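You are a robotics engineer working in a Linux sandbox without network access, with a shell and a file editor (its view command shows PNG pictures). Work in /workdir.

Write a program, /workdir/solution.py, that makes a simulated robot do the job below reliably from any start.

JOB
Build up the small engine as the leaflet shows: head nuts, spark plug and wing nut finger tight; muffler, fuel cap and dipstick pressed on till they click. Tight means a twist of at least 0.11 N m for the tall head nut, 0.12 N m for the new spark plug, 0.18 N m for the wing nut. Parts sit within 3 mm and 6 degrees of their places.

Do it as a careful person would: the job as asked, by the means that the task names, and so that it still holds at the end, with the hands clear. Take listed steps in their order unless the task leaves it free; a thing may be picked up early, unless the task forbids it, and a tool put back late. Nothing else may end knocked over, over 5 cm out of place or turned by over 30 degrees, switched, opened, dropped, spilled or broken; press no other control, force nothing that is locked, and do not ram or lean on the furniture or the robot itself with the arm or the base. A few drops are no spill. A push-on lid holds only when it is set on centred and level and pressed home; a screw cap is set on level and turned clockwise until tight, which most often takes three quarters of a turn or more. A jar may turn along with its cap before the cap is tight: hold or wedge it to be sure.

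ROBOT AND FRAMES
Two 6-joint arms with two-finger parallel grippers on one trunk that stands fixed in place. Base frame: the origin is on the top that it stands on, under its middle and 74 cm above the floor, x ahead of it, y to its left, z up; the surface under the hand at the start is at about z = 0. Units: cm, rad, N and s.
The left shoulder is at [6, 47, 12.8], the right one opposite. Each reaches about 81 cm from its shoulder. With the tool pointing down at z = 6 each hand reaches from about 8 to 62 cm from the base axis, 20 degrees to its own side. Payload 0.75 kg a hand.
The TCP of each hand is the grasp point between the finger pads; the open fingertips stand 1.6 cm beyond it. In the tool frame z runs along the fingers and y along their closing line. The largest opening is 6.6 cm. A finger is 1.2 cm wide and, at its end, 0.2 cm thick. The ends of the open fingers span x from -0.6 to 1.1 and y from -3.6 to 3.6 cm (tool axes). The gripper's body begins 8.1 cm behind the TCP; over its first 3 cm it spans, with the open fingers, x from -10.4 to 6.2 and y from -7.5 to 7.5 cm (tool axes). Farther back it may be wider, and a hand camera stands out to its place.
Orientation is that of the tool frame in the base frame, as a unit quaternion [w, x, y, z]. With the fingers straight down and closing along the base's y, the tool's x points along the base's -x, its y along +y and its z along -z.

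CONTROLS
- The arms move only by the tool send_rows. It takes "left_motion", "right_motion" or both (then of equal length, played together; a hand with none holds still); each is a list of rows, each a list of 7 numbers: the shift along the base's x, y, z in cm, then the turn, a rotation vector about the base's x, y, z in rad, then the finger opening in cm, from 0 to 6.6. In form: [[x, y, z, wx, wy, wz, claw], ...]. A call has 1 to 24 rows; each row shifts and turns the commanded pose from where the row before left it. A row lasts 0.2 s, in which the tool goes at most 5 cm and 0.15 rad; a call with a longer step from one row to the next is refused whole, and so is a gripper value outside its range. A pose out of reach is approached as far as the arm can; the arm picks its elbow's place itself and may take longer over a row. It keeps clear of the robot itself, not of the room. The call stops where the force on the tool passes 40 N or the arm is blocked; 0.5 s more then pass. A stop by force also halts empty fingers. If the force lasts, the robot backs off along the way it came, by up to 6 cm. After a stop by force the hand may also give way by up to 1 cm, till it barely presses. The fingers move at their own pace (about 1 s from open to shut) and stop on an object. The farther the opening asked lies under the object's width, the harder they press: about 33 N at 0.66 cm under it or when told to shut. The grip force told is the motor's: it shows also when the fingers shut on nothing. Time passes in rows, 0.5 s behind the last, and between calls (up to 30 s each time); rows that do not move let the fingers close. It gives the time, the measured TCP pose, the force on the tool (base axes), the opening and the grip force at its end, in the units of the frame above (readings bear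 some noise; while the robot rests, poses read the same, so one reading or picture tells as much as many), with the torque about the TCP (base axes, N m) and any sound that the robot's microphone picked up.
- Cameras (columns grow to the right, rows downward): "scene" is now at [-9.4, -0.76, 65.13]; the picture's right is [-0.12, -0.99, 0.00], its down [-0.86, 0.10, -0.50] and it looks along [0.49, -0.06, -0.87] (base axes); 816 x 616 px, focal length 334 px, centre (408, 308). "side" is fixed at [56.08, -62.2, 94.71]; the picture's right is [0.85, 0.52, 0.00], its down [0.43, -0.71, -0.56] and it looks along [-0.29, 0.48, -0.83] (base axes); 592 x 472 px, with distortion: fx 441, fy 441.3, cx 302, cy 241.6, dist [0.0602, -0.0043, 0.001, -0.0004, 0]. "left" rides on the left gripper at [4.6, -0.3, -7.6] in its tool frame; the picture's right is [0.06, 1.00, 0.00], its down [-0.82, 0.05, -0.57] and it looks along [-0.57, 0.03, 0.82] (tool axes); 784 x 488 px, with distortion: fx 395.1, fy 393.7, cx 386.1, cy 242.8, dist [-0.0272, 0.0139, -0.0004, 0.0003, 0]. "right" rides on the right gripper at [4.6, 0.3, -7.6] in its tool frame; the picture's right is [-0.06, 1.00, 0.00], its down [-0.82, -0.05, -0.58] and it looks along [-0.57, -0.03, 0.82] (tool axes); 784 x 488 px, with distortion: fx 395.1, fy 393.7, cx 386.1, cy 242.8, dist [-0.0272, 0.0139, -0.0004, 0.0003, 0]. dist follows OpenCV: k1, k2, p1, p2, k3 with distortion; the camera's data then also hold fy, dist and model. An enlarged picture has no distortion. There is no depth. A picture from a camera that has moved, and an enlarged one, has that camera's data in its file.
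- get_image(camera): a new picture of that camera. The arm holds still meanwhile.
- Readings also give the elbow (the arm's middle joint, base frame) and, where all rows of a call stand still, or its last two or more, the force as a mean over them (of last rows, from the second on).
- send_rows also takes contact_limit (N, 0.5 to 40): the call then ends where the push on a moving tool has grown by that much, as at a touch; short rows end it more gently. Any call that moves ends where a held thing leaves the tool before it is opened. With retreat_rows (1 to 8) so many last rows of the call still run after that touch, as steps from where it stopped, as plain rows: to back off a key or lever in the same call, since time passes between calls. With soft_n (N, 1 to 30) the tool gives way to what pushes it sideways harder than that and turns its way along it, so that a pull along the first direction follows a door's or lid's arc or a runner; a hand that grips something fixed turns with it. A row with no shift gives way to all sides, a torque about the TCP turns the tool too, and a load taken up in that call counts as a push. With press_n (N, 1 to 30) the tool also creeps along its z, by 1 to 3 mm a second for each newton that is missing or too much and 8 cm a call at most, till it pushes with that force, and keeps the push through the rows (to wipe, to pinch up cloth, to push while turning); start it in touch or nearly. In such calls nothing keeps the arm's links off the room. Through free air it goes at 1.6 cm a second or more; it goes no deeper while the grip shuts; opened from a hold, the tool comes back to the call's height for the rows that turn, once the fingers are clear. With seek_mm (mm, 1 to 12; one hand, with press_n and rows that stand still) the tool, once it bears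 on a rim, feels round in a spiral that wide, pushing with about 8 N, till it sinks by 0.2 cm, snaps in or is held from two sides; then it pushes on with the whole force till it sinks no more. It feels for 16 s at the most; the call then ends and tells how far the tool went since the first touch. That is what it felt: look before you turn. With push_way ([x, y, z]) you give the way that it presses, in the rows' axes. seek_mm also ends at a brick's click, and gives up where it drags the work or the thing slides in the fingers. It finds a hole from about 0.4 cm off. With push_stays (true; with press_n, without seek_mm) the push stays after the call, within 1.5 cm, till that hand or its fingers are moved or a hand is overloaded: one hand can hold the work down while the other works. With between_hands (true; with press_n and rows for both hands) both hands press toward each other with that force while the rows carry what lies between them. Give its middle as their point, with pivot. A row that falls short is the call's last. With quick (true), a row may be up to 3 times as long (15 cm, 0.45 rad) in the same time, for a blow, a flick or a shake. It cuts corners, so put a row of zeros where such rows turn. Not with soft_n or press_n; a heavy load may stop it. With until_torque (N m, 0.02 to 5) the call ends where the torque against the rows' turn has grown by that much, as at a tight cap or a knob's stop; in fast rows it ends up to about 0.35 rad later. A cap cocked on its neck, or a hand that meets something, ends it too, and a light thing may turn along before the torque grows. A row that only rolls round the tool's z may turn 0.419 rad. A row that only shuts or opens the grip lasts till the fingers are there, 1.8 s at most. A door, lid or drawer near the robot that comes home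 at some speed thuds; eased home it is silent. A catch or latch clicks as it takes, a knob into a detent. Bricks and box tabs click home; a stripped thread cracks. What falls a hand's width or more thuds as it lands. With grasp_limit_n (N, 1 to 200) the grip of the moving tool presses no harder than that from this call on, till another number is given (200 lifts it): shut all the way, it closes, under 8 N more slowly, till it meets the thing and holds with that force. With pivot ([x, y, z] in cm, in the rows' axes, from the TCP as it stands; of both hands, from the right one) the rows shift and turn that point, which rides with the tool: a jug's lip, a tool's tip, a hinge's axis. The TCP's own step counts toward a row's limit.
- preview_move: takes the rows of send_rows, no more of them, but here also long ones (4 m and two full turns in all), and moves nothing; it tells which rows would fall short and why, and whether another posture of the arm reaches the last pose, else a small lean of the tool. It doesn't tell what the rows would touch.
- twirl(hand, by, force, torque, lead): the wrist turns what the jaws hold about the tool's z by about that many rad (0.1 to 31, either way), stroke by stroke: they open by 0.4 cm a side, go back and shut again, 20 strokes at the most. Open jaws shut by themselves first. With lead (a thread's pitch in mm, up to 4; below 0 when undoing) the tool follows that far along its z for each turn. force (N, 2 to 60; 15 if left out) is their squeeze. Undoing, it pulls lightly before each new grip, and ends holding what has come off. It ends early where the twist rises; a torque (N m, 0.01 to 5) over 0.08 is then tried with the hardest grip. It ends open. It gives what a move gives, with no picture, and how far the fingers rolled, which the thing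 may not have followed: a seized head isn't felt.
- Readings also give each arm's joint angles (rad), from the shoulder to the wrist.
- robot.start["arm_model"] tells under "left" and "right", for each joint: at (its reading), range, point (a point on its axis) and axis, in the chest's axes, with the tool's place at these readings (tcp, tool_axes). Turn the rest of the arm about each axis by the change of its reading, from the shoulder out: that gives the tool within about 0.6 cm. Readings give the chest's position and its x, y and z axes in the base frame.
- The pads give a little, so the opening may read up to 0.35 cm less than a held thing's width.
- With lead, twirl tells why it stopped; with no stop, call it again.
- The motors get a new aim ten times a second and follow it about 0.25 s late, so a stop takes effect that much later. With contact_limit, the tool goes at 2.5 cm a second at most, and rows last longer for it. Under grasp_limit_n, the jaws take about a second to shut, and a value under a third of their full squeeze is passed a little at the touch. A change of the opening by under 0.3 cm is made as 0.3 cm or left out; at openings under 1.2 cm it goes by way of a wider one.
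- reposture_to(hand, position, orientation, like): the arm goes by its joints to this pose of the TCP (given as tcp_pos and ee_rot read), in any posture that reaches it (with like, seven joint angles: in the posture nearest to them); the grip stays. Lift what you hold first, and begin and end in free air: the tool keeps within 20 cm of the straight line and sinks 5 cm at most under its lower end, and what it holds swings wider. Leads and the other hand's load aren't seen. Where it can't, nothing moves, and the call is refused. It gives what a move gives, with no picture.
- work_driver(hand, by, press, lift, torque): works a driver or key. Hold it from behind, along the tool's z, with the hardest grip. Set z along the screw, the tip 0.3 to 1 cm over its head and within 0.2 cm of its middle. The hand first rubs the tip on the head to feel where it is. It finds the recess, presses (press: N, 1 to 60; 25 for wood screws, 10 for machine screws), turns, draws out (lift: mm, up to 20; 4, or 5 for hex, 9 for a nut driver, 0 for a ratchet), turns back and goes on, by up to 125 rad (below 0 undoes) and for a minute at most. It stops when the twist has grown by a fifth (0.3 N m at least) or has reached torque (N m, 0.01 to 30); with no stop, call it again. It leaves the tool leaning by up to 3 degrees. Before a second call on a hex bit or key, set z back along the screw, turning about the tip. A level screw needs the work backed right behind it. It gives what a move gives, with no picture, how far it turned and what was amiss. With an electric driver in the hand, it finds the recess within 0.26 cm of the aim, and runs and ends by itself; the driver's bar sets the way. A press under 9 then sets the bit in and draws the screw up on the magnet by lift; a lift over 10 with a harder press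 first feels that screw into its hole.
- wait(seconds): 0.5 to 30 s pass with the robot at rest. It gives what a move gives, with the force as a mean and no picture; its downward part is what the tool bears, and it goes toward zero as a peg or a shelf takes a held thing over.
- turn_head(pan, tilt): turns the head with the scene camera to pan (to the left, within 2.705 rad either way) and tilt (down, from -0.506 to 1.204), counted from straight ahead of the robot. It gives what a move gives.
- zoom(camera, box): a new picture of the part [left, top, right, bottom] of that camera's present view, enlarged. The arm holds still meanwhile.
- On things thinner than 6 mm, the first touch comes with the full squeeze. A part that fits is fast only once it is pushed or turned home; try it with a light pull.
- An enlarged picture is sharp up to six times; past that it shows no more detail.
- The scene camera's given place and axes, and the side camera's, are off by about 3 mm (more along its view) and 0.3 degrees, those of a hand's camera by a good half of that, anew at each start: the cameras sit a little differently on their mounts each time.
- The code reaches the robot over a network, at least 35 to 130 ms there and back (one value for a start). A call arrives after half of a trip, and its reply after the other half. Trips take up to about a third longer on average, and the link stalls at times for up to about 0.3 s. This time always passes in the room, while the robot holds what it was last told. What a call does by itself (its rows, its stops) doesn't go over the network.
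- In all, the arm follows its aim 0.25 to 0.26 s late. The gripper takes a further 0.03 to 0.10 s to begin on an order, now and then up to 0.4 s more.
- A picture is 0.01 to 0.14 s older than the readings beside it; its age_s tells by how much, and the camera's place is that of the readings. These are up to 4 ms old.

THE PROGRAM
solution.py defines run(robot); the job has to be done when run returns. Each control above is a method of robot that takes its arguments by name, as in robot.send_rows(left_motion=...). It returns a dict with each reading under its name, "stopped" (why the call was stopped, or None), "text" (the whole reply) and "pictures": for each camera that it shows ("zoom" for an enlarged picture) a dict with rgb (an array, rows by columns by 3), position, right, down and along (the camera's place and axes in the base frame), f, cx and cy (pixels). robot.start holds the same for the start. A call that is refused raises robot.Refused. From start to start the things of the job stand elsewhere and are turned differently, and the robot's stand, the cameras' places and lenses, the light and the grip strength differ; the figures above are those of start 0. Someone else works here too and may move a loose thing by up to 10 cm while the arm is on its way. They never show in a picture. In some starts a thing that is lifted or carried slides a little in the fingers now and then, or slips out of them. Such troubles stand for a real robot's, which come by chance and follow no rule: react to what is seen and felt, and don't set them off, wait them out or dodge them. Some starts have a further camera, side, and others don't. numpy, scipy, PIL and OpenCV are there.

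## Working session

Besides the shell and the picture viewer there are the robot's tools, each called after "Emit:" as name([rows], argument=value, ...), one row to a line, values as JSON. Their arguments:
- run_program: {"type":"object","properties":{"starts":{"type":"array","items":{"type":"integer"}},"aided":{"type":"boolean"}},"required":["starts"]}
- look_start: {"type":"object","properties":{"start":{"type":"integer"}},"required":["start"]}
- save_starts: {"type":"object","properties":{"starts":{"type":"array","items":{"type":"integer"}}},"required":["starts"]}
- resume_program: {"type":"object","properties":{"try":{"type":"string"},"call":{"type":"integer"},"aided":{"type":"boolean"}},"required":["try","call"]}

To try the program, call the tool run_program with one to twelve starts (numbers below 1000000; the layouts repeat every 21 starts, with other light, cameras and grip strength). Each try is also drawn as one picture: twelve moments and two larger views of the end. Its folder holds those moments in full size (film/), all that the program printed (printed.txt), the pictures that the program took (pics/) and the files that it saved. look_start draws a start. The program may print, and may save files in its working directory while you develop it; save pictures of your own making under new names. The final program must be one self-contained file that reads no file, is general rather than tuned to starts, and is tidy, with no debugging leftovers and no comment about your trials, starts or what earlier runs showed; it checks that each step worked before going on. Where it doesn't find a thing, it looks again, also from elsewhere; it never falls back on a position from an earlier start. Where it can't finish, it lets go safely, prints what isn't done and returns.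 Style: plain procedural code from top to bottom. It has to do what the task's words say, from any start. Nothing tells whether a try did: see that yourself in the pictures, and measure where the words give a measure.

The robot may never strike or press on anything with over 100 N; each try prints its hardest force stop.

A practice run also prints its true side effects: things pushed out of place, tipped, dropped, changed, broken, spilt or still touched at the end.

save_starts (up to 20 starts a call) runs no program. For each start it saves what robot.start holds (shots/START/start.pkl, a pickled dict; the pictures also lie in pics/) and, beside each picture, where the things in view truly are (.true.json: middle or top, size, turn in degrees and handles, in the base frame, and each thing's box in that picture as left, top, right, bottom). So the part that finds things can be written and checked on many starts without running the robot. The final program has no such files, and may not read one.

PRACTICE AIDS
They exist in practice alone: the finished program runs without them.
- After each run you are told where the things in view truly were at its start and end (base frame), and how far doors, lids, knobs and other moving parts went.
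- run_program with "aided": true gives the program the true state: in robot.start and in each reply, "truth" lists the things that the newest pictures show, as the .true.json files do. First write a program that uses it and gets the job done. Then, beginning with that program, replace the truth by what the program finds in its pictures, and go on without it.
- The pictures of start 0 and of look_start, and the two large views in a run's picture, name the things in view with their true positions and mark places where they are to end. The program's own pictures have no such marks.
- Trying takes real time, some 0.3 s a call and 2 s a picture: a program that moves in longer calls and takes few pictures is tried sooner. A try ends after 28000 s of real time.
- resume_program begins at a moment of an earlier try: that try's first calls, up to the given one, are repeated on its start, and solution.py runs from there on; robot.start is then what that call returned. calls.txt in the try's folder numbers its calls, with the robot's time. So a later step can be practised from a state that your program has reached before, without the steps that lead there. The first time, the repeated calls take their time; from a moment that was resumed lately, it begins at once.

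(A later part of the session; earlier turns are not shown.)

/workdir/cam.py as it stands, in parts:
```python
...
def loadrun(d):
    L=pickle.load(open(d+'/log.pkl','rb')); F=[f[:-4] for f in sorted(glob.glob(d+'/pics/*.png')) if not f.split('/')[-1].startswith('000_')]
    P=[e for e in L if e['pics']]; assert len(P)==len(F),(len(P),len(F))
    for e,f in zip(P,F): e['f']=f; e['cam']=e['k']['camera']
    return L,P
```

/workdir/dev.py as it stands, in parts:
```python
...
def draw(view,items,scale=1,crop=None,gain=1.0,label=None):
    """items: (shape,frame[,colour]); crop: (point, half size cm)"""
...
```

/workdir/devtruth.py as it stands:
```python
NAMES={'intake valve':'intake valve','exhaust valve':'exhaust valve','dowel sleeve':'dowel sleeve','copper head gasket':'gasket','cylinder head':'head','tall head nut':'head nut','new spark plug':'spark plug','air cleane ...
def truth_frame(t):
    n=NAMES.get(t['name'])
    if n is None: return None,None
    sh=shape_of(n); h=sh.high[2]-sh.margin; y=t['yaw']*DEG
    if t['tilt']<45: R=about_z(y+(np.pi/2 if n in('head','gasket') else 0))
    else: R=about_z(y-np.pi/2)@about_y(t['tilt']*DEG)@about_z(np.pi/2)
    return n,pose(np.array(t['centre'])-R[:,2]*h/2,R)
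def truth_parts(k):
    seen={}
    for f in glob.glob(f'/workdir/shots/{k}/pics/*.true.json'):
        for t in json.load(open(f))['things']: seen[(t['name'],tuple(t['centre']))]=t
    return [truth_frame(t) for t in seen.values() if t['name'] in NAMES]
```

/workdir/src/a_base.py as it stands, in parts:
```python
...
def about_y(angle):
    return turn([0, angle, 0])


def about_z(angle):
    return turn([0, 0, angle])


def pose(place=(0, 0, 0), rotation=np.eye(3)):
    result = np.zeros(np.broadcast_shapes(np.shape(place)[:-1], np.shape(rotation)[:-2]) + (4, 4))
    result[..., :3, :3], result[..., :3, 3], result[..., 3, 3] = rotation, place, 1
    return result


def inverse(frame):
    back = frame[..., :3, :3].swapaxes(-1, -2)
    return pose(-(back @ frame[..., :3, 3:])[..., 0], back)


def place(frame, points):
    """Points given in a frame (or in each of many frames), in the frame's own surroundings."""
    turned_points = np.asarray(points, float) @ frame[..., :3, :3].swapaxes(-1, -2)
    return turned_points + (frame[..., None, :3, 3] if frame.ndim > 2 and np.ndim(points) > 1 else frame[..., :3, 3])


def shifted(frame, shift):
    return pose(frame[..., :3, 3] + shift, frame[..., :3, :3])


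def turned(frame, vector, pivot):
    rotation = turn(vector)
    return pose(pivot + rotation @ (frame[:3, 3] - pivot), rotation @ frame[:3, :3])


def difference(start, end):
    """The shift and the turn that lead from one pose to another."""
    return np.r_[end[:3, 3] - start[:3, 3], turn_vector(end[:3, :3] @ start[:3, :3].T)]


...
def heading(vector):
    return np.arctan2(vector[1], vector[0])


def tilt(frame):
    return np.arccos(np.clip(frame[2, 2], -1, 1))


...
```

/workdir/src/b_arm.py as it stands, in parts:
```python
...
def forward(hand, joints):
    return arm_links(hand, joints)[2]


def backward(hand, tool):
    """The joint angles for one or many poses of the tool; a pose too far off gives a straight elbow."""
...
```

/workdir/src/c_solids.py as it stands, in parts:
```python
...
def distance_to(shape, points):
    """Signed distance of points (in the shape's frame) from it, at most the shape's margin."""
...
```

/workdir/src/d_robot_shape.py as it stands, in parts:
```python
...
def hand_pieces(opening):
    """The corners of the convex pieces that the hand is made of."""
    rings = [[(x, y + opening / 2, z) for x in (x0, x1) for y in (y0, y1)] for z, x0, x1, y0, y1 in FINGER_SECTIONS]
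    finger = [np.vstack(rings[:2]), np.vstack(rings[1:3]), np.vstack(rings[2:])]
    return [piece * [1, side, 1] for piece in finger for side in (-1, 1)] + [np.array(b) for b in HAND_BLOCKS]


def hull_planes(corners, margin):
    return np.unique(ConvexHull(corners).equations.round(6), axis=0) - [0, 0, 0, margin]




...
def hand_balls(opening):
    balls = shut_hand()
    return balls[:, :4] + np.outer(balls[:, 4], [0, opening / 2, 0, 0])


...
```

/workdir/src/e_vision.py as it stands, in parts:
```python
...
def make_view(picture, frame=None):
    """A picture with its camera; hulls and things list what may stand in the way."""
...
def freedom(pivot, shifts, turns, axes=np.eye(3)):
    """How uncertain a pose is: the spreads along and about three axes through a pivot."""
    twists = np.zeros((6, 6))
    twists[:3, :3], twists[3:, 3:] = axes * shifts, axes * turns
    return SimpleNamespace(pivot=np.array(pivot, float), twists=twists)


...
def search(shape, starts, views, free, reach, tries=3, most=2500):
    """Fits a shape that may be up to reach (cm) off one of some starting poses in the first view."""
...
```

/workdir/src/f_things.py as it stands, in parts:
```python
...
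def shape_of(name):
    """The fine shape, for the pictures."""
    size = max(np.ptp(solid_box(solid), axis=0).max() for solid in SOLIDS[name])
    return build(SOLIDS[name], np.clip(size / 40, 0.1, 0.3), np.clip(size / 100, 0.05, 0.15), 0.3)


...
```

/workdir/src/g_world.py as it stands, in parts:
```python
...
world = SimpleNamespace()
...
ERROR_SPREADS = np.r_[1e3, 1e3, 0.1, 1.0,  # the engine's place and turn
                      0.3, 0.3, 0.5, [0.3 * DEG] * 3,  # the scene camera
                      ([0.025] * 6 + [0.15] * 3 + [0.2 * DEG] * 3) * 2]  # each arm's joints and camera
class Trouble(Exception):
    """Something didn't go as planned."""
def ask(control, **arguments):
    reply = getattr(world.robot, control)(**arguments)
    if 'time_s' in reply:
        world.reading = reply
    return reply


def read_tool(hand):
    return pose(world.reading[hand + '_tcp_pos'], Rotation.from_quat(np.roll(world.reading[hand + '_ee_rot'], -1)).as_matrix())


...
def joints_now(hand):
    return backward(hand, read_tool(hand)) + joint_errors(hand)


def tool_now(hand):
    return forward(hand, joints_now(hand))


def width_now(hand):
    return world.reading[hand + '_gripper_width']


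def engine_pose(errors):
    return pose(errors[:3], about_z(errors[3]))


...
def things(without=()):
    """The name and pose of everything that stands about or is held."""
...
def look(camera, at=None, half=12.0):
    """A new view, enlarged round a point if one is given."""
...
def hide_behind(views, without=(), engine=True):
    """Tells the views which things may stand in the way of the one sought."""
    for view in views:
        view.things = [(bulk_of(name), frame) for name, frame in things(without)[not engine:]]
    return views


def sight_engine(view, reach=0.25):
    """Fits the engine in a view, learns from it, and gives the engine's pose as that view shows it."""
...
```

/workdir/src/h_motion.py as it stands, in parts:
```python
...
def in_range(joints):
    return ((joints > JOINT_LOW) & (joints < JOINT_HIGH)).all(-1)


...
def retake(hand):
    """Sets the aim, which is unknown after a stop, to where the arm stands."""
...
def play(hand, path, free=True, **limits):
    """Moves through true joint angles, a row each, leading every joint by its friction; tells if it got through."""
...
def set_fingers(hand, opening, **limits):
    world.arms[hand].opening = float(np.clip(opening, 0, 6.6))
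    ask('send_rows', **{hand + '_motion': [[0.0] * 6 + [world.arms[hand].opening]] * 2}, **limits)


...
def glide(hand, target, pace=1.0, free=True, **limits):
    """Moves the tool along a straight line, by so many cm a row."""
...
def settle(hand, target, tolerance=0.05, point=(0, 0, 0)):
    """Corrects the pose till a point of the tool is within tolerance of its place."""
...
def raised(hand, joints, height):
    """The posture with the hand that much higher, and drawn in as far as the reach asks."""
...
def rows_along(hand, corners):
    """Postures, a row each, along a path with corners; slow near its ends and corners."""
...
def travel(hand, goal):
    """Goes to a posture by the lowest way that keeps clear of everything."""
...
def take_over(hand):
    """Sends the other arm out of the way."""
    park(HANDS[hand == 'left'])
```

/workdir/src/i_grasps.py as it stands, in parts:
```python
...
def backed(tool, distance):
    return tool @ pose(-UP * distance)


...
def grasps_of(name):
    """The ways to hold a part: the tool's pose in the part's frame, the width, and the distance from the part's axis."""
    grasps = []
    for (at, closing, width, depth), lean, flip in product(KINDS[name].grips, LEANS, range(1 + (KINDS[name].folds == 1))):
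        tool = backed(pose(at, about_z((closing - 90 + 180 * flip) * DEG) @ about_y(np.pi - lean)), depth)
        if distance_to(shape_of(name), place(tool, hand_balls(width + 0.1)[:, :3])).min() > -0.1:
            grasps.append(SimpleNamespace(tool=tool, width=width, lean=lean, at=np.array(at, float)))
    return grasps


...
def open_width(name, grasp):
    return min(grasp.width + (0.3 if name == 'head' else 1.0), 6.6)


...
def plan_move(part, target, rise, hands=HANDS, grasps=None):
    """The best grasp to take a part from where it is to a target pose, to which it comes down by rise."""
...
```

View /workdir/start0/pics/000_scene.png

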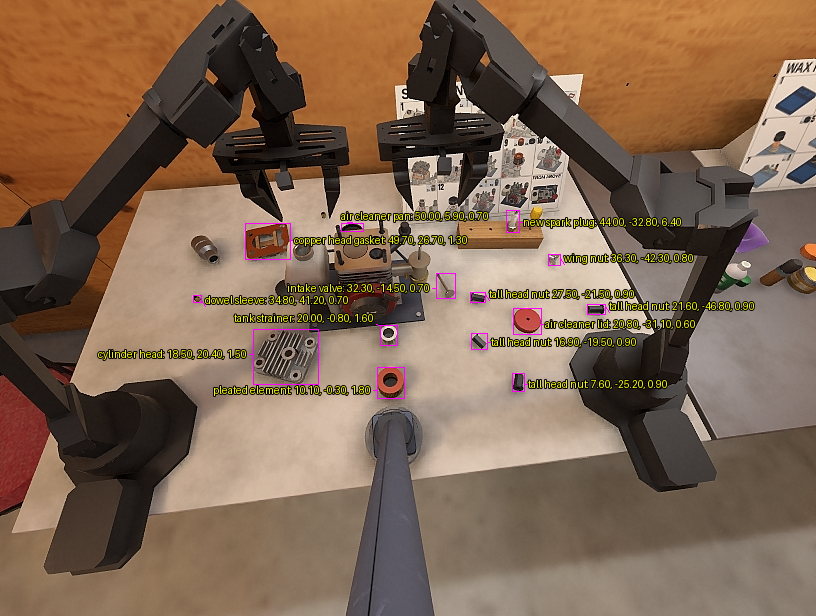

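```bash
cd /workdir && ls runs/005_start0/pics | head -40; cat runs/005_start0/calls.txt | head -20; ls v; cat cam.py montage.py; python3 -c "
import json;d=json.load(open('shots/0/pics/000_scene.true.json'));print(json.dumps(d)[:1500])"; python3 -c "
import pickle;d=pickle.load(open('shots/0/start.pkl','rb'));print(d.keys());print(d['text'][:1500])"
```

```text
000_left.json
000_left.png
000_right.json
000_right.png
000_scene.json
000_scene.png
000_side.json
000_side.png
004_zoom.json
004_zoom.png
005_zoom.json
005_zoom.png
006_zoom.json
006_zoom.png
007_zoom.json
007_zoom.png
008_zoom.json
008_zoom.png
009_zoom.json
009_zoom.png
010_zoom.json
010_zoom.png
011_zoom.json
011_zoom.png
015_left.json
015_left.png
016_zoom.json
016_zoom.png
019_left.json
019_left.png
020_zoom.json
020_zoom.png
024_left.json
024_left.png
025_zoom.json
025_zoom.png
027_left.json
027_left.png
028_zoom.json
028_zoom.png
1 3.0 s send_rows
2 6.0 s send_rows
3 6.1 s zoom
4 6.1 s zoom
5 6.2 s zoom
6 6.3 s zoom
7 6.4 s zoom
8 6.5 s zoom
9 6.5 s zoom
10 6.6 s zoom
11 9.8 s send_rows
12 11.0 s send_rows
13 11.0 s get_image
14 11.1 s zoom
15 13.1 s send_rows
16 14.3 s send_rows
17 14.3 s get_image
18 14.4 s zoom
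19 16.8 s send_rows
20 18.0 s send_rows
a.png
b.png
c1.png
c2.png
c3.png
m0.png
m1.png
m2.png
import numpy as np, json, cv2
from lib import *
def loadcam(f):
    c=json.load(open(f+'.json')); c['rgb']=cv2.imread(f+'.png')[:,:,::-1].copy(); return c
def campose(c):
    R=np.array([c['right'],c['down'],c['along']]).T; u,_,v=np.linalg.svd(R); return T_(u@v,c['position'])
def Kd(c): return np.array([[c['f'],0,c['cx']],[0,c.get('fy',c['f']),c['cy']],[0,0,1.]]), np.array(c.get('dist',[0,0,0,0,0]),float)
def rays(c,uv,T=None):
    K,d=Kd(c); n=cv2.undistortPoints(np.array(uv,float).reshape(-1,1,2),K,d).reshape(-1,2)
    T=campose(c) if T is None else T
    v=np.c_[n,np.ones(len(n))]@T[:3,:3].T
    return T[:3,3],v/np.linalg.norm(v,axis=1)[:,None]
def proj(c,P,T=None):
    K,d=Kd(c); T=campose(c) if T is None else T
    X=(np.array(P,float).reshape(-1,3)-T[:3,3])@T[:3,:3]; x=X[:,0]/X[:,2]; y=X[:,1]/X[:,2]; r=x*x+y*y; k=1+d[0]*r+d[1]*r*r
    return np.c_[K[0,0]*(x*k+2*d[2]*x*y+d[3]*(r+2*x*x))+K[0,2],K[1,1]*(y*k+d[2]*(r+2*y*y)+2*d[3]*x*y)+K[1,2]]
def tri(obs):
    A=np.zeros((3,3)); b=np.zeros(3); L=[]
    for o in obs:
        p,v=rays(o[0],[o[1]],o[2] if len(o)>2 else None); v=v[0]; M=np.eye(3)-np.outer(v,v); A+=M; b+=M@p; L.append((M,p))
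    X=np.linalg.solve(A,b); return X,max(np.linalg.norm(M@(X-p)) for M,p in L)
import glob
def loadrun(d):
    L=pickle.load(open(d+'/log.pkl','rb')); F=[f[:-4] for f in sorted(glob.glob(d+'/pics/*.png')) if not f.split('/')[-1].startswith('000_')]
    P=[e for e in L if e['pics']]; assert len(P)==len(F),(len(P),len(F))
    for e,f in zip(P,F): e['f']=f; e['cam']=e['k']['camera']
    return L,P
import cv2, numpy as np, sys
def montage(ims, cols, out, scale=1.0):
    h=max(i.shape[0] for i in ims); w=max(i.shape[1] for i in ims)
    rows=(len(ims)+cols-1)//cols
    M=np.zeros((rows*h,cols*w,3),np.uint8)
    for k,i in enumerate(ims):
        M[k//cols*h:k//cols*h+i.shape[0],k%cols*w:k%cols*w+i.shape[1]]=i
    if scale!=1: M=cv2.resize(M,None,fx=scale,fy=scale,interpolation=cv2.INTER_AREA if scale<1 else cv2.INTER_CUBIC)
    cv2.imwrite(out,M)
if __name__=='__main__':
    out=sys.argv[1]; cols=int(sys.argv[2]); scale=float(sys.argv[3])
    ims=[]
    for f in sys.argv[4:]:
        i=cv2.imread(f); cv2.putText(i,f.split('/')[-1],(4,18),0,0.6,(0,255,0),2); ims.append(i)
    montage(ims,cols,out,scale)
{"time_s": 0.0, "things": [{"name": "intake valve", "centre": [32.3, -14.5, 0.7], "size": [2.4, 2.4, 7.0], "yaw": -75.0, "tilt": 82, "foot_top_z": [-0.9, 2.4], "box": [436, 273, 455, 298]}, {"name": "exhaust valve", "centre": [46.8, -5.1, 0.7], "size": [2.0, 2.0, 7.0], "yaw": 37.0, "tilt": 84, "foot_top_z": [-0.7, 2.0]}, {"name": "dowel sleeve", "centre": [34.8, 41.2, 0.7], "size": [1.2, 1.2, 1.4], "yaw": -97.0, "tilt": 0, "foot_top_z": [0.0, 1.4], "box": [193, 295, 201, 302]}, {"name": "dowel sleeve", "centre": [57.3, 13.1, 0.7], "size": [1.2, 1.2, 1.4], "yaw": 85.0, "tilt": 0, "foot_top_z": [0.0, 1.4]}, {"name": "copper head gasket", "centre": [49.7, 26.7, 1.3], "size": [10.4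, 9.4, 0.2], "yaw": -80.0, "tilt": 0, "foot_top_z": [1.2, 1.4], "box": [245, 223, 290, 259]}, {"name": "cylinder head", "centre": [18.5, 20.4, 1.5], "size": [10.4, 9.4, 3.0], "yaw": -111.0, "tilt": 0, "foot_top_z": [0.0, 3.0], "box": [253, 329, 318, 384]}, {"name": "air cleaner pan", "centre": [50.0, 5.9, 0.7], "size": [5.8, 5.8, 1.3], "yaw": -89.0, "tilt": 0, "foot_top_z": [0.0, 1.3], "box": [341, 223, 363, 231]}, {"name": "pleated element", "centre": [10.1, -0.3, 1.8], "size": [5.1, 5.1, 3.6], "yaw": -158.0, "tilt": 0, "foot_top_z": [0.0, 3.6], "box": [377, 367, 404, 398]}, {"name": "air cleaner lid", "centre": [20.8, -31.1, 0.6], "size": [5.8, 5.8, 1.2], "yaw": -23.0, "tilt": 0, "foot_top_z": [0.0, 1.2], "box": [513, 308, 541, 334]}, {"name": "tank strainer", "centre": [20.0, -0.8, 1.6], "size": [3.4
dict_keys(['stopped', 'text', 'time_s', 'left_tcp_pos', 'left_ee_rot', 'left_ft_force', 'left_wrist_torque', 'left_gripper_width', 'left_grasp_force', 'left_joint angles', 'left_elbow', 'right_tcp_pos', 'right_ee_rot', 'right_ft_force', 'right_wrist_torque', 'right_gripper_width', 'right_grasp_force', 'right_joint angles', 'right_elbow', 'chest position', 'chest axes', 'head pan, tilt', 'pictures', 'arm_model'])
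time_s: 0.0
left_tcp_pos: [27.42, 9.21, 31.24]
left_ee_rot: [-0.005, 0.004, 1.0, 0.009]
left_ft_force: [-0.2, 0.1, -0.4]
left_wrist_torque: [-0.01, 0.03, 0.02]
left_gripper_width: 6.59
left_grasp_force: 0.1
left_joint angles: [1.054, 0.384, 0.0, 0.745, 0.002, 2.035, 1.049]
left_elbow: [14.3, 32.38, 38.4]
right_tcp_pos: [27.37, -9.15, 31.25]
right_ee_rot: [-0.006, -0.004, 1.0, -0.01]
right_ft_force: [0.0, -0.3, 1.2]
right_wrist_torque: [0.0, 0.01, 0.0]
right_gripper_width: 6.59
right_grasp_force: 0.0
right_joint angles: [1.056, 0.386, 0.0, 0.742, 0.002, 2.035, 1.051]
right_elbow: [14.29, -32.4, 38.4]
chest position: [-0.01, 0.02, 12.81]
chest axes: [[1.0, -0.0002, 0.0], [0.0002, 1.0, 0.0], [0.0, 0.0, 1.0]]
head pan, tilt: [-0.117, 1.051]
```

```bash
cd /workdir && python3 montage.py v/a.png 2 0.9 runs/005_start0/pics/015_left.png runs/005_start0/pics/019_left.png runs/005_start0/pics/024_left.png runs/005_start0/pics/027_left.png; cat runs/005_start0/solution.py | head -60; cat t_eng.py
```

```text
import sys; sys.path.insert(0,'/workdir')
from lib import *
def run(robot):
    D=Dev(robot); t0=time.time(); r=np.radians
    park={'left':T_(down(0),[22,45,25]),'right':T_(down(0),[22,-45,25])}
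    for h in SIDE: D.jmove(h,park[h])
    sc=robot.start['pictures']
    for P in ([32,3,16],[30,12,13],[33,-7,15],[26,-3,2],[26,10,2]):
        D.call('zoom',camera='scene',box=zoombox(sc['scene'],P,6),tag='sc')
    for P in ([32,3,16],[32,-4,8],[34,9,8]):
        D.call('zoom',camera='side',box=zoombox(sc['side'],P,6),tag='sd')
    for h in SIDE:
        s=SIDE[h]
        for P,yaw,lean,d in [([32,3,16],90,0,22),([32,3,16],45,10,22),([32,3,16],0,20,24),([32,3,16],60,35,22),([32,3,16],130,20,22),([32,3,16],90,15,17),([32,3,12],75,50,30),
                             ([33,-7,15] if s>0 else [30,12,14],60,10,21),([33,-7,15] if s>0 else [30,12,14],120,25,22),([33,-7,15] if s>0 else [30,12,14],10,30,22),([33,-7,15] if s>0 else [30,12,14],70,55,22)]:
            T=lookat(h,P,r(yaw)*s,r(lean),d)
            if not ok(h,T): print('skip',h,P,yaw,lean); continue
            print(h,T[:3,3].round(1),D.n)
            U=T.copy(); U[:3,3]-=T[:3,2]*3
            if ok(h,U): D.jmove(h,U)
            D.jmove(h,T,still=2)
            p=D.call('get_image',camera=h,tag='view')['pictures'][h]
            D.call('zoom',camera=h,box=zoombox(p,P,2),tag='viewz')
        D.jmove(h,park[h])
    D.save(); print(time.time()-t0)
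from dev import *
t=time.time(); sh=build(engine_solids(),.3,.15,.5); print(time.time()-t)
ims=[]
for k in range(20):
    st=pickle.load(open(f'shots/{k}/start.pkl','rb')); v=make_view(st['pictures']['scene']); t=time.time()
    R=[]
    for yaw in np.arange(-24,25,8)*DEG:
        E=pose((32,2,0),about_z(yaw)); R.append(search(sh,E,[v],freedom(place(E,[0,0,10]),[5,5,.2],[.003,.003,.1]),12,tries=1,most=1200))
    r=max(R,key=lambda r:r.score); print(k,r.frame[:3,3],round(heading(r.frame[:3,0])/DEG,1),np.round([x.score for x in R],2),round(time.time()-t,2))
    if k in (0,5,11): ims.append(draw(make_view(st['pictures']['side']),[(sh,r.frame)],crop=(place(r.frame,[0,0,8]),18,600)))
montage(ims,3,'v/a.png')
```

View /workdir/v/a.png

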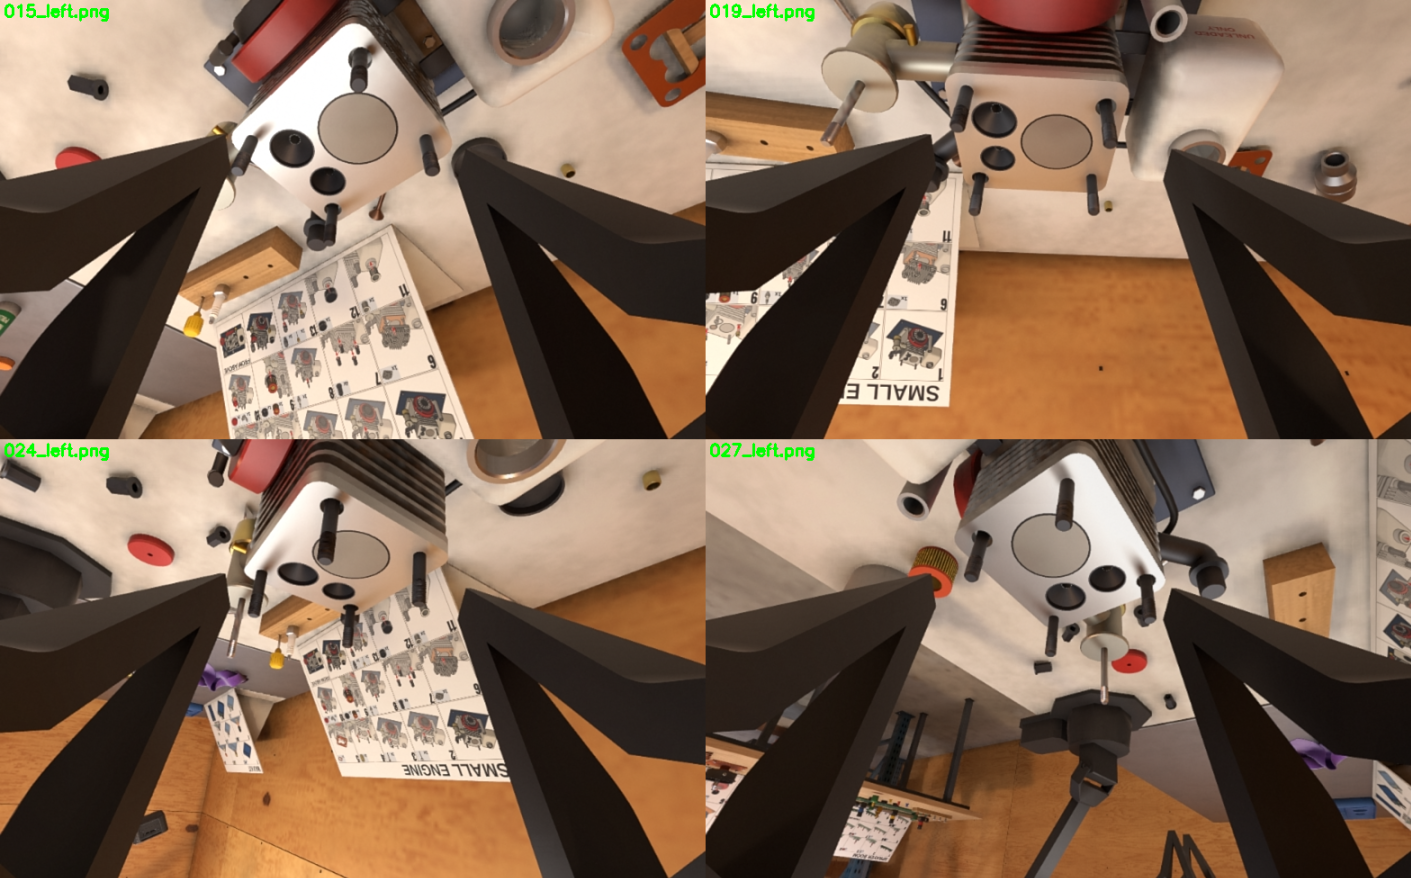

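```bash
cd /workdir && cat > src/j_start.py <<'EOF'


# ---------------------------------------------------------------- getting to know the engine and the arms

def begin(robot):
    world.robot, world.reading = robot, robot.start
    world.errors, world.sightings, world.furniture, world.parts = np.zeros(len(ERROR_SPREADS)), [], [], []
    world.arms = {hand: SimpleNamespace(aim=None, bias=np.zeros(6), opening=6.6,
                                        mount=inverse(read_tool(hand)) @ make_view(robot.start['pictures'][hand]).frame)
                  for hand in HANDS}
    world.engine = pose((30, 0, 0))
    for hand in HANDS:
        retake(hand)
        if not play(hand, rows_along(hand, [joints_now(hand), raised(hand, REST_POSTURE, 6), REST_POSTURE])):
            raise Trouble('the arm was held up')


def find_engine():
    for pan in (0.0, 0.25, -0.25):
        ask('turn_head', pan=pan, tilt=0.98)
        view = world.whole_scene = look('scene')
        starts = [pose((32, 40 * pan, 0), about_z(yaw)) for yaw in np.arange(-24, 25, 8) * DEG]
        result = search(shape_of('engine'), starts, [view], freedom((32, 40 * pan, 10), [6, 6, 0.2], [0.003, 0.003, 0.1]), 14, 5, 1200)
        if result.score > 0.4:
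            world.errors[:4] = *result.frame[:2, 3], 0, heading(result.frame[:3, 0])
            world.engine = engine_pose(world.errors)
            if sight_engine(look('scene', place(world.engine, UP * 12), 15), 1.0) is not None:
                return
    raise Trouble('the engine is not to be seen')


def viewing_pose(hand, point, distance, swing, lean, roll):
    """The tool's pose that shows a point above the fingertips; swing and roll count from the arm's own side."""
    side = heading(point - SHOULDER[hand])
    rotation = about_z(side + swing) @ about_y(np.pi - lean) @ about_z(roll)
    return pose(point, rotation) @ pose((1.5 + 0.12 * distance, 0, -distance))


def calibrate_arm(hand):
    """Looks at the engine from several sides, which shows how far the arm's readings are off."""
    take_over(hand)
    side, sighted = 1 if hand == 'left' else -1, 0
    for distance, swing, lean, roll in ((14, 0, 30, 0), (11, 45, 35, -20), (9, 0, 12, 75), (9, -40, 45, 20), (9, 0, 15, -70),
                                        (12, 20, 55, 0), (16, -20, 25, 30)):
        joints = backward(hand, viewing_pose(hand, place(world.engine, UP * DECK), distance, *np.array([swing * side, lean, roll * side]) * DEG))
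        if sighted < 5 and in_range(joints):
            travel(hand, joints)
            sighted += sight_engine(look(hand), (6, 3, 1.5, 1, 0.8)[sighted]) is not None
    if sighted < 3:
        raise Trouble(f'the {hand} hand does not see the engine')
EOF
cat > src/k_handling.py <<'EOF'


# ---------------------------------------------------------------- taking and putting

FINE = [0.2, 0.15, 0.1, 0.07, 0.05, 0.04]


def new_part(name, frame):
    return SimpleNamespace(name=name, frame=frame, hand=None, in_hand=None, failed=[], seat=None)


def middle_of(name, frame):
    return place(frame, shape_of(name).middle)


def resting_freedom(name, frame, reach, height=0.15):
    free = freedom(middle_of(name, frame), [reach, reach, height], [0.015, 0.015, min(0.3 * reach, 0.25)])
    return free


def sight_part(part, view, reach):
    """Fits a part that stands about in a view; tells whether it is there."""
    hide_behind([view], [part])
    shape, free = shape_of(part.name), resting_freedom(part.name, part.frame, reach * 0.6)
    result = search(shape, [part.frame], [view], free, reach) if reach > 0.3 else fit(shape, part.frame, [view], free, FINE)
    if result.score > 0.35 and result.count > 20:
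        part.frame = result.frame
        return True
    return False


def sight_held(part, views, reach=0.6):
    """Fits a part in the fingers; tells whether it is there."""
    hide_behind(views, [part])
    tool, shape = tool_now(part.hand), shape_of(part.name)
    pivot, best = place(tool, UP * 1.1), None
    free = freedom(pivot, [0.3, 0.08, 0.3], [0.04, 0.12, 0.04], tool[:3, :3])
    starts = [turned(tool @ part.in_hand, tool[:3, 1] * angle, pivot) for angle in np.array([0, -0.12, 0.12, -0.25, 0.25]) * reach]
    result = search(shape, starts, views, free, reach)
    if result.score > 0.3 and result.count > 15:
        part.in_hand = inverse(tool) @ result.frame
        return True
    return False


def take(part, plan):
    """Picks a part up."""
    hand, kind, arm = plan.hand, KINDS[part.name], world.arms[plan.hand]
    take_over(hand)
    grip = inverse(part.frame) @ plan.pick
    arm.opening = min(open_width(part.name, plan.grasp) + 1.0, 6.6)
    travel(hand, backward(hand, backed(plan.pick, 5.5)))
    if not sight_part(part, look(hand), 1.5):
        raise Trouble(f'the {part.name} is not where it was')
    arm.opening = open_width(part.name, plan.grasp)
    for back in (2.8, 0):
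        glide(hand, backed(part.frame @ grip, back), 0.8)
        settle(hand, backed(part.frame @ grip, back), 0.06 if back or part.name == 'head' else 0.1, UP * TIP)
        if back and not sight_part(part, look(hand), 0.3):
            raise Trouble(f'the {part.name} is not where it was')
    set_fingers(hand, 0, grasp_limit_n=kind.squeeze)
    tool = tool_now(hand)
    part.hand, part.in_hand = hand, inverse(tool) @ part.frame
    part.in_hand[1, 3] -= place(part.in_hand, plan.grasp.at)[1]
    glide(hand, shifted(tool, UP * 3), 0.6)
    if not sight_held(part, [look(hand)]):
        raise Trouble(f'the {part.name} is not in the hand')


def tool_for(part, target, spin_from):
    """The tool's pose that brings the held part to a target; a round part keeps the spin that it has at another pose."""
    if KINDS[part.name].folds != 1:
        rotation = (inverse(target) @ spin_from @ part.in_hand)[:3, :3]
        target = target @ pose(rotation=about_z(np.arctan2(rotation[1, 0] - rotation[0, 1], rotation[0, 0] + rotation[1, 1])))
    return target @ inverse(part.in_hand)


def height_over(part, seat):
    return place(inverse(seat), (tool_now(part.hand) @ part.in_hand)[:3, 3])[2]


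def lower_into(part, seat, put):
    """Brings the held part over its seat (given on the engine) and down to where it is let go."""
    hand, kind = part.hand, KINDS[part.name]
    travel(hand, backward(hand, tool_for(part, shifted(world.engine @ seat, UP * (kind.entry + 1.5)), put)))
    for _ in range(4):
        for above in (1.0, 0.35):
            view = look(hand)
            engine = sight_engine(view)
            target = (world.engine if engine is None else engine) @ seat
            if not sight_held(part, [view], 0.4):
                raise Trouble(f'the {part.name} is not in the hand')
            settle(hand, tool_for(part, shifted(target, UP * (kind.entry + above - 0.1)), put), 0.05 + 0.05 * above, part.in_hand[:3, 3])
        for height in (max(kind.entry - 0.7, kind.let_go), kind.let_go):
            glide(hand, tool_for(part, shifted(target, UP * height), put), 0.25, False)
            if height_over(part, target) > height + 0.35:
                break
        else:
            return target
        glide(hand, tool_for(part, shifted(target, UP * (kind.entry + 1.0)), put), 0.5, False)
    raise Trouble(f'the {part.name} does not go in')


def let_go(part, frame):
    hand = part.hand
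    set_fingers(hand, width_now(hand) + 0.3 + KINDS[part.name].spread)
    part.hand, part.frame = None, frame
    glide(hand, backed(tool_now(hand), 3.5), 0.7)


def set_on(part, seat):
    kind = KINDS[part.name]
    plan = plan_move(part, shifted(world.engine @ seat, UP * kind.let_go), kind.entry - kind.let_go + 1.5)
    if not np.isfinite(plan.cost):
        raise Trouble(f'no grasp for the {part.name}')
    take(part, plan)
    target = lower_into(part, seat, plan.put)
    let_go(part, target)
    look(plan.hand)
    look('scene', middle_of(part.name, target), 6)
EOF
cat > harness.py <<'EOF'
"""Development harness: logs calls, saves overlays and checkpoints. exec'd into dev's globals."""
import os, traceback
class Logged:
    def __init__(s,robot,n=0):
        s.r=robot; s.start=robot.start; s.Refused=robot.Refused; s.n=n; s.truth={}; s.log=[]; s.eat(robot.start); s.verbose=False
    def eat(s,r):
        T=r.get('truth') or []
        if isinstance(T,dict): T=T.get('things',[])
        s.last_truth=T
        for t in T: s.truth[(t['name'],tuple(t['centre']))]=t
    def __getattr__(s,name):
        def call(**k):
            r=getattr(s.r,name)(**k); s.n+=1; s.eat(r)
            s.log.append((s.n,name,k,{a:b for a,b in r.items() if a not in('pictures','truth')}))
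            odd=[f'{a}={b}' for a,b in r.items() if (a=='stopped' and b) or 'reach' in a or 'sound' in a or 'hear' in a]
            if odd: say('   !',name,*odd)
            if s.verbose and name not in('get_image','zoom'): say('   .',name,{a:b for a,b in k.items() if 'motion' not in a},brief(r))
            return r
        return call
KNOWN=('stopped','text','pictures','truth','time_s','chest position','chest axes','head pan, tilt')
def brief(r):
    return ' '.join(f'{a}={b}' for a,b in r.items() if a not in KNOWN and not a.startswith(('left_','right_')))
def say(*a):
    print(f"[{getattr(world,'robot',None) and world.robot.n}|{world.reading['time_s']:.0f}s]" if hasattr(world,'reading') else '',*a,flush=True)
def state(h):
    r=world.reading; return f"w={r[h+'_gripper_width']} g={r[h+'_grasp_force']} F={r[h+'_ft_force']} M={r[h+'_wrist_torque']}"
def checkpoint(tag):
    d={k:v for k,v in vars(world).items() if k!='robot'}
    if 'whole_scene' in d: d['whole_scene'].levels={}; d['whole_scene'].things=[]
    pickle.dump(d,open(f'ck_{world.robot.n}.pkl','wb')); say('== checkpoint',tag)
def restore(robot,path):
    vars(world).update(pickle.load(open(path,'rb'))); world.robot=Logged(robot,int(path.split('ck_')[-1][:-4]))
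def snap(tag,view,items,point,half,px=420):
    os.makedirs('ov',exist_ok=True); snap.k+=1
    cv2.imwrite(f'ov/{world.robot.n:04d}_{snap.k%100:02d}_{tag.replace(" ","_")}.jpg',draw(view,items,crop=(point,half,px),gain=1.25,label=f'{world.robot.n} {tag}'),[1,88])
snap.k=0
def keep(tag,**k):
    """Stores a view with its context for work offline."""
    os.makedirs('views',exist_ok=True)
    vs=[SimpleNamespace(**{**vars(v),'levels':{},'things':[],'rgb':cv2.imencode('.jpg',v.rgb,[1,97])[1]}) for v in k.pop('views')]
    pickle.dump(dict(k,views=vs,things=things(),tag=tag),open(f'views/{world.robot.n:04d}_{tag.replace(" ","_")}.pkl','wb'))
def unkeep(f):
    d=pickle.load(open(f,'rb'))
    for v in d['views']: v.rgb=cv2.imdecode(v.rgb,1)
    return d
def wrap(name):
    def deco(f):
        inner=globals()[name]; globals()[name]=lambda *a,**k: f(inner,*a,**k)
    return deco
LAST=SimpleNamespace(result=None)
def instrument():
    @wrap('fit')
    def _(f,*a,**k): LAST.result=f(*a,**k); return LAST.result
    @wrap('search')
    def _(f,*a,**k): LAST.result=f(*a,**k); return LAST.result
    @wrap('sight_engine')
    def _(f,view,reach=0.25):
        E=world.engine; F=view.frame; r=f(view,reach); R=LAST.result
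        say(f'  engine {view.camera} score {R.score:.2f} n {R.count} off',place(inverse(E)@R.frame,UP*DECK)-UP*DECK,(difference(E,R.frame)[3:]/DEG).round(1),'' if r is None else f'left {place(inverse(world.engine)@r,UP*DECK)-UP*DECK}')
        if r is None or reach>.5: snap('engine',view,[(shape_of('engine'),view.frame@inverse(F)@R.frame)],place(world.engine,UP*DECK),12,520)
        return r
    @wrap('sight_part')
    def _(f,part,view,*a,**k):
        P=part.frame; ok=f(part,view,*a,**k); R=LAST.result; m=middle_of(part.name,R.frame)
        say(f'  part {part.name} {ok} score {R.score:.2f} n {R.count} off',m-middle_of(part.name,P),(difference(P,R.frame)[3:]/DEG).round(1))
        snap(f'see {part.name} {R.score:.2f}',view,[(shape_of(part.name),R.frame)],m,shape_of(part.name).size+.6); keep('see '+part.name,views=[view],name=part.name,frame=R.frame,start=P); return ok
    @wrap('sight_held')
    def _(f,part,views,*a,**k):
        P=part.in_hand; ok=f(part,views,*a,**k); R=LAST.result; T=tool_now(part.hand); Q=inverse(T)@R.frame; m=middle_of(part.name,R.frame)
        say(f'  held {part.name} {ok} score {R.score:.2f} n {R.count} off',middle_of(part.name,Q)-middle_of(part.name,P),(difference(P,Q)[3:]/DEG).round(1),state(part.hand))
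        tr=[t for t in world.robot.last_truth if NAMES.get(t['name'])==part.name and norm(m-t['centre'])<3]
        if tr: say('     truth off',m-tr[0]['centre'],'tilt',round(tilt(R.frame)/DEG,1),tr[0]['tilt'])
        for v in views: snap(f'held {part.name} {R.score:.2f}',v,[(shape_of(part.name),R.frame)],m,shape_of(part.name).size+.8)
        keep('held '+part.name,views=views,name=part.name,frame=R.frame,tool=T,start=T@P); return ok
    @wrap('plan_move')
    def _(f,part,*a,**k):
        b=f(part,*a,**k); say(f'  plan {part.name} at',part.frame[:3,3].round(1),f'{b.cost:.2f}',*((b.hand,'lean',round(b.grasp.lean/DEG),backward(b.hand,b.pick).round(1),backward(b.hand,b.put).round(1)) if b.cost<1e9 else ())); return b
    @wrap('settle')
    def _(f,hand,target,tolerance=0.05,point=(0,0,0)):
        n=world.robot.n; f(hand,target,tolerance,point); now=tool_now(hand)
        say(f'  settle {world.robot.n-n} calls',place(now,point)-place(target,point),round(norm(difference(target,now)[3:])/DEG,2))
    @wrap('height_over')
    def _(f,part,seat):
        r=f(part,seat); say('  over seat',place(inverse(seat),(tool_now(part.hand)@part.in_hand)[:3,3]),state(part.hand)); return r
    @wrap('set_fingers')
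    def _(f,hand,*a,**k): f(hand,*a,**k); say('  fingers',a,state(hand))
def parts_from_truth():
    world.parts=[new_part(*truth_frame(t)) for t in world.robot.truth.values() if t['name'] in NAMES]
    world.furniture=[('stand',shifted(p.frame,[0,0,-1.2])) for p in world.parts if p.name=='gasket']+[('rack',pose((*p.frame[:2,3],0))) for p in world.parts if p.name=='spark plug']
    say('truth',sorted(t['name'] for t in world.robot.truth.values()))
def start_number(): return int(os.getcwd().split('start')[-1].split('_')[0])
def guarded(f):
    t=time.time()
    try: f()
    except Exception: say(traceback.format_exc())
    say('real',round(time.time()-t),'cpu',round(time.process_time())); pickle.dump(world.robot.log,open('log.pkl','wb'))
EOF
echo "exec(open('/workdir/harness.py').read())" >> dev.py
python3 - <<'EOF'
import re
s=open('/workdir/src/g_world.py').read()
s=s.replace("""    result = search(shape_of('engine'), [world.engine], [view], free, reach) if reach > 0.5 else \\
""","""    starts = [turned(world.engine, view.frame[:3, 2] * angle, free.pivot) for angle in np.arange(-int(reach / 2), int(reach / 2) + 1) * 0.04]
    result = search(shape_of('engine'), starts, [view], free, reach) if reach > 0.5 else \\
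""")
open('/workdir/src/g_world.py','w').write(s)
s=open('/workdir/src/i_grasps.py').read()
s=s.replace("hand_balls(width + 0.1)[:, :3])).min() > -0.1:","hand_balls(width + 0.1)[:, :3])).min() > -0.13:")
open('/workdir/src/i_grasps.py','w').write(s)
EOF
python3 -c "
from dev import *
for n in KINDS: print(n,[(round(g.lean/DEG)) for g in grasps_of(n)])
for h in HANDS: print(forward(h,REST_POSTURE).round(2))
"
cat > solution.py <<'EOF'
import sys; sys.path.insert(0,'/workdir')
import dev
from dev import *
def run(robot):
    instrument()
    def job():
        begin(Logged(robot)); find_engine()
        for y in (-35,0,35):
            for x in (15,45): dev.look('scene',np.array([x,y,0.]),18)
        for h in HANDS: calibrate_arm(h)
        say(world.errors); parts_from_truth(); checkpoint('calibrated')
        for n in CHAINS[start_number()]:
            for p,seat in zip([p for p in world.parts if p.name==n],KINDS[n].seats):
                checkpoint(n); set_on(p,seat)
    guarded(job)
CHAINS={0:['intake valve','exhaust valve'],3:['dowel sleeve','gasket'],2:['pan','element','lid','strainer']}
EOF
```

```text
intake valve [-180, -172, -165, -158, -150, -142, -135, -128, -120, -112, -105, -98, -90, -82, -75, -68, -60, -52, -45, -38, -30, 22, 30, 45, 52, 60, 68, 75, 82, 90, 98, 105, 112, 120, 128, 135, 142, 150, 158, 165, 172, -180, -172, -165, -158, -150, -142, -135, -128, -120, -112, -105, -98, -90, -82, -75, -68, -60, -52, -45, -7, 0, 7, 45, 52, 60, 68, 75, 82, 90, 98, 105, 112, 120, 128, 135, 142, 150, 158, 165, 172]
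exhaust valve [-180, -172, -165, -158, -150, -142, -135, -128, -120, -112, -105, -98, -90, -82, -75, -68, -60, -52, -45, -38, -30, 22, 30, 38, 45, 52, 60, 68, 75, 82, 90, 98, 105, 112, 120, 128, 135, 142, 150, 158, 165, 172, -180, -172, -165, -158, -150, -142, -135, -128, -120, -112, -105, -98, -90, -82, -75, -68, -60, -52, -45, -38, -15, -7, 0, 7, 15, 38, 45, 52, 60, 68, 75, 82, 90, 98, 105, 112, 120, 128, 135, 142, 150, 158, 165, 172]
dowel sleeve [-180, -172, -165, -158, -150, -142, -135, -128, -120, -112, -105, -98, -90, -82, -75, -68, -60, -52, -45, -38, -30, -22, -15, -7, 0, 7, 15, 22, 30, 38, 45, 52, 60, 68, 75, 82, 90, 98, 105, 112, 120, 128, 135, 142, 150, 158, 165, 172]
gasket [-180, -180, -172, -172, -165, -165, -158, -158, -150, -150, -142, -142, -135, -135, -128, -128, -120, -120, -112, -112, -105, -105, -98, -98, -90, -90, -82, -82, -75, -75, -68, -68, -60, -60, -52, -52, -45, -45, -38, -38, -30, -30, -22, -22, -15, -15, -7, -7, 0, 0, 7, 7, 15, 15, 22, 22, 30, 30, 38, 38, 45, 45, 52, 52, 60, 60, 68, 68, 75, 75, 82, 82, 90, 90, 98, 98, 105, 105, 112, 112, 120, 120, 128, 128, 135, 135, 142, 142, 150, 150, 158, 158, 165, 165, 172, 172, -180, -180, -172, -172, -165, -165, -158, -158, -150, -150, -142, -142, -135, -135, -128, -128, -120, -120, -112, -112, -105, -105, -98, -98, -90, -90, -82, -82, -75, -75, -68, -68, -60, -60, -52, -52, -45, -45, -38, -38, -30, -30, -22, -22, -15, -15, -7, -7, 0, 0, 7, 7, 15, 15, 22, 22, 30, 30, 38, 38, 45, 45, 52, 52, 60, 60, 68, 68, 75, 75, 82, 82, 90, 90, 98, 98, 105, 105, 112, 112, 120, 120, 128, 128, 135, 135, 142, 142, 150, 150, 158, 158, 165, 165, 172, 172, -180, -180, -172, -172, -165, -165, -158, -158, -150, -150, -142, -142, -135, -135, -128, -128, -120, -120, -112, -112, -105, -105, -98, -98, -90, -90, -82, -82, -75, -75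, -68, -68, -60, -60, -52, -52, -45, -45, -38, -38, -30, -30, -22, -22, -15, -15, -7, -7, 0, 0, 7, 7, 15, 15, 22, 22, 30, 30, 38, 38, 45, 45, 52, 52, 60, 60, 68, 68, 75, 75, 82, 82, 90, 90, 98, 98, 105, 105, 112, 112, 120, 120, 128, 128, 135, 135, 142, 142, 150, 150, 158, 158, 165, 165, 172, 172, -180, -180, -172, -172, -165, -165, -158, -158, -150, -150, -142, -142, -135, -135, -128, -128, -120, -120, -112, -112, -105, -105, -98, -98, -90, -90, -82, -82, -75, -75, -68, -68, -60, -60, -52, -52, -45, -45, -38, -38, -30, -30, -22, -22, -15, -15, -7, -7, 0, 0, 7, 7, 15, 15, 22, 22, 30, 30, 38, 38, 45, 45, 52, 52, 60, 60, 68, 68, 75, 75, 82, 82, 90, 90, 98, 98, 105, 105, 112, 112, 120, 120, 128, 128, 135, 135, 142, 142, 150, 150, 158, 158, 165, 165, 172, 172]
head []
head nut [-180, -172, -165, -158, -150, -142, -135, -128, -120, -112, -105, -98, -90, -82, -75, -68, -60, -52, -45, -38, -30, -22, -15, -7, 0, 7, 15, 22, 30, 38, 45, 52, 60, 68, 75, 82, 90, 98, 105, 112, 120, 128, 135, 142, 150, 158, 165, 172, -180, -172, -165, -158, -150, -142, -135, -128, -120, -112, -105, -98, -90, -82, -75, -68, -60, -52, -45, -38, -30, -22, -15, -7, 0, 7, 15, 22, 30, 38, 45, 52, 60, 68, 75, 82, 90, 98, 105, 112, 120, 128, 135, 142, 150, 158, 165, 172]
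spark plug [-180, -172, -165, -158, -150, -142, -135, -128, -120, -112, -105, -98, -90, -82, -75, -68, -60, -52, -45, -38, -30, -22, -15, -7, 0, 7, 15, 22, 30, 38, 45, 52, 60, 68, 75, 82, 90, 98, 105, 112, 120, 128, 135, 142, 150, 158, 165, 172]
pan [-180, -172, -165, -158, -150, -142, -135, -128, -120, -112, -105, -98, -90, -82, -75, -68, -60, -52, -45, -38, -30, -22, -15, -7, 0, 7, 15, 22, 30, 38, 45, 52, 60, 68, 75, 82, 90, 98, 105, 112, 120, 128, 135, 142, 150, 158, 165, 172]
element [-180, -172, -165, -158, -150, -142, -135, -128, -120, -112, -105, -98, -90, -82, -75, -68, -60, -52, -45, -38, -30, -22, -15, -7, 0, 7, 15, 22, 30, 38, 45, 52, 60, 68, 75, 82, 90, 98, 105, 112, 120, 128, 135, 142, 150, 158, 165, 172]
lid [-180, -172, -165, -158, -150, -142, -135, -128, -120, -112, -105, -98, -90, -82, -75, -68, -60, -52, -45, -38, -30, -22, -15, -7, 0, 7, 15, 22, 30, 38, 45, 52, 60, 68, 75, 82, 90, 98, 105, 112, 120, 128, 135, 142, 150, 158, 165, 172]
wing nut [-180, -172, -165, -158, -150, -142, -135, -128, -120, -112, -105, -98, -90, -82, -75, -68, -60, -52, -45, -38, -30, -22, -15, -7, 0, 7, 15, 22, 30, 38, 45, 52, 60, 68, 75, 82, 90, 98, 105, 112, 120, 128, 135, 142, 150, 158, 165, 172]
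strainer [-180, -172, -165, -158, -150, -142, -135, -128, -120, -112, -105, -98, -90, -82, -75, -68, -60, -52, -45, -38, -30, -22, -15, -7, 0, 7, 15, 22, 30, 38, 45, 52, 60, 68, 75, 82, 90, 98, 105, 112, 120, 128, 135, 142, 150, 158, 165, 172]
fuel cap [-180, -172, -165, -158, -150, -142, -135, -128, -120, -112, -105, -98, -90, -82, -75, -68, -60, -52, -45, -38, -30, -22, -15, -7, 0, 7, 15, 22, 30, 38, 45, 52, 60, 68, 75, 82, 90, 98, 105, 112, 120, 128, 135, 142, 150, 158, 165, 172]
dipstick [-180, -172, -165, -158, -150, -142, -135, -128, -120, -112, -105, -98, -90, -82, -75, -68, -60, -52, -45, -38, -30, -22, -15, -7, 0, 7, 15, 22, 30, 38, 45, 52, 60, 68, 75, 82, 90, 98, 105, 112, 120, 128, 135, 142, 150, 158, 165, 172]
muffler [-180, -172, -165, -158, -150, -142, -135, -128, -120, -112, -105, -98, -90, -82, -75, -68, -60, -52, -45, -38, -30, -22, -15, -7, 0, 7, 15, 22, 30, 38, 45, 52, 60, 68, 75, 82, 90, 98, 105, 112, 120, 128, 135, 142, 150, 158, 165, 172, -180, -172, -165, -158, -150, -142, -135, -128, -120, -112, -105, -98, -90, -82, -75, -68, -60, -52, -45, -38, -30, -22, -15, -7, 0, 7, 15, 22, 30, 38, 45, 52, 60, 68, 75, 82, 90, 98, 105, 112, 120, 128, 135, 142, 150, 158, 165, 172]
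[[-1.    0.    0.09 19.7 ]
 [ 0.    1.    0.   47.  ]
 [-0.09  0.   -1.   29.79]
 [ 0.    0.    0.    1.  ]]
[[ -1.     0.     0.09  19.7 ]
 [  0.     1.     0.   -47.  ]
 [ -0.09   0.    -1.    29.79]
 [  0.     0.     0.     1.  ]]
```

```bash
cd /workdir && python3 - <<'EOF'
s=open('/workdir/src/i_grasps.py').read()
s=s.replace("""        if distance_to(shape_of(name), place(tool, hand_balls(width + 0.1)[:, :3])).min() > -0.13:
""","""        points = place(inverse(tool), shape_of(name).creases[:, :3])
        if all((points @ planes[:, :3].T + planes[:, 3]).max(1).min() > -0.1 for planes in hulls[width]):
""").replace("""    grasps = []
""","""    grasps = []
    hulls = {grip[2]: [hull_planes(piece, 0) for piece in hand_pieces(grip[2])] for grip in KINDS[name].grips}
""")
open('/workdir/src/i_grasps.py','w').write(s)
s=open('solution.py').read()
s=s.replace("import dev\nfrom dev import *","exec(open('/workdir/dev.py').read())").replace('dev.look','look')
open('solution.py','w').write(s)
EOF
python3 -c "
from dev import *
for n in KINDS: print(n,len(grasps_of(n)),[round(g.lean/DEG) for g in grasps_of(n) if 0<=g.lean<1][:9])
from cam import loadrun
for d in ('006_start2','006_start7','007_start15'):
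    L,P=loadrun('runs/'+d)
    print(d,[(e['f'][-9:],e.get('tag')) for e in P if 'head' in str(e.get('tag')) and 'nut' not in str(e.get('tag'))])
"
```

```text
intake valve 74 [45, 52, 45, 52]
exhaust valve 76 [38, 45, 52, 45, 52]
dowel sleeve 48 [0, 7, 15, 22, 30, 38, 45, 52]
gasket 152 [0, 0, 7, 7, 15, 15, 22, 22, 30]
head 0 []
head nut 87 [0, 7, 15, 22, 30, 38, 45, 52, 0]
spark plug 48 [0, 7, 15, 22, 30, 38, 45, 52]
pan 48 [0, 7, 15, 22, 30, 38, 45, 52]
element 48 [0, 7, 15, 22, 30, 38, 45, 52]
lid 48 [0, 7, 15, 22, 30, 38, 45, 52]
wing nut 48 [0, 7, 15, 22, 30, 38, 45, 52]
strainer 48 [0, 7, 15, 22, 30, 38, 45, 52]
fuel cap 48 [0, 7, 15, 22, 30, 38, 45, 52]
dipstick 45 [0, 7, 15, 22, 30, 38, 45, 52]
muffler 96 [0, 7, 15, 22, 30, 38, 45, 52, 0]
006_start2 []
006_start7 [('/006_left', 'v_head'), ('/007_zoom', 'z_head'), ('/012_left', 'v_head'), ('/013_zoom', 'z_head'), ('/018_left', 'v_head'), ('/019_zoom', 'z_head'), ('/024_left', 'v_head'), ('/025_zoom', 'z_head'), ('/029_left', 'v_head'), ('/030_zoom', 'z_head')]
007_start15 []
```

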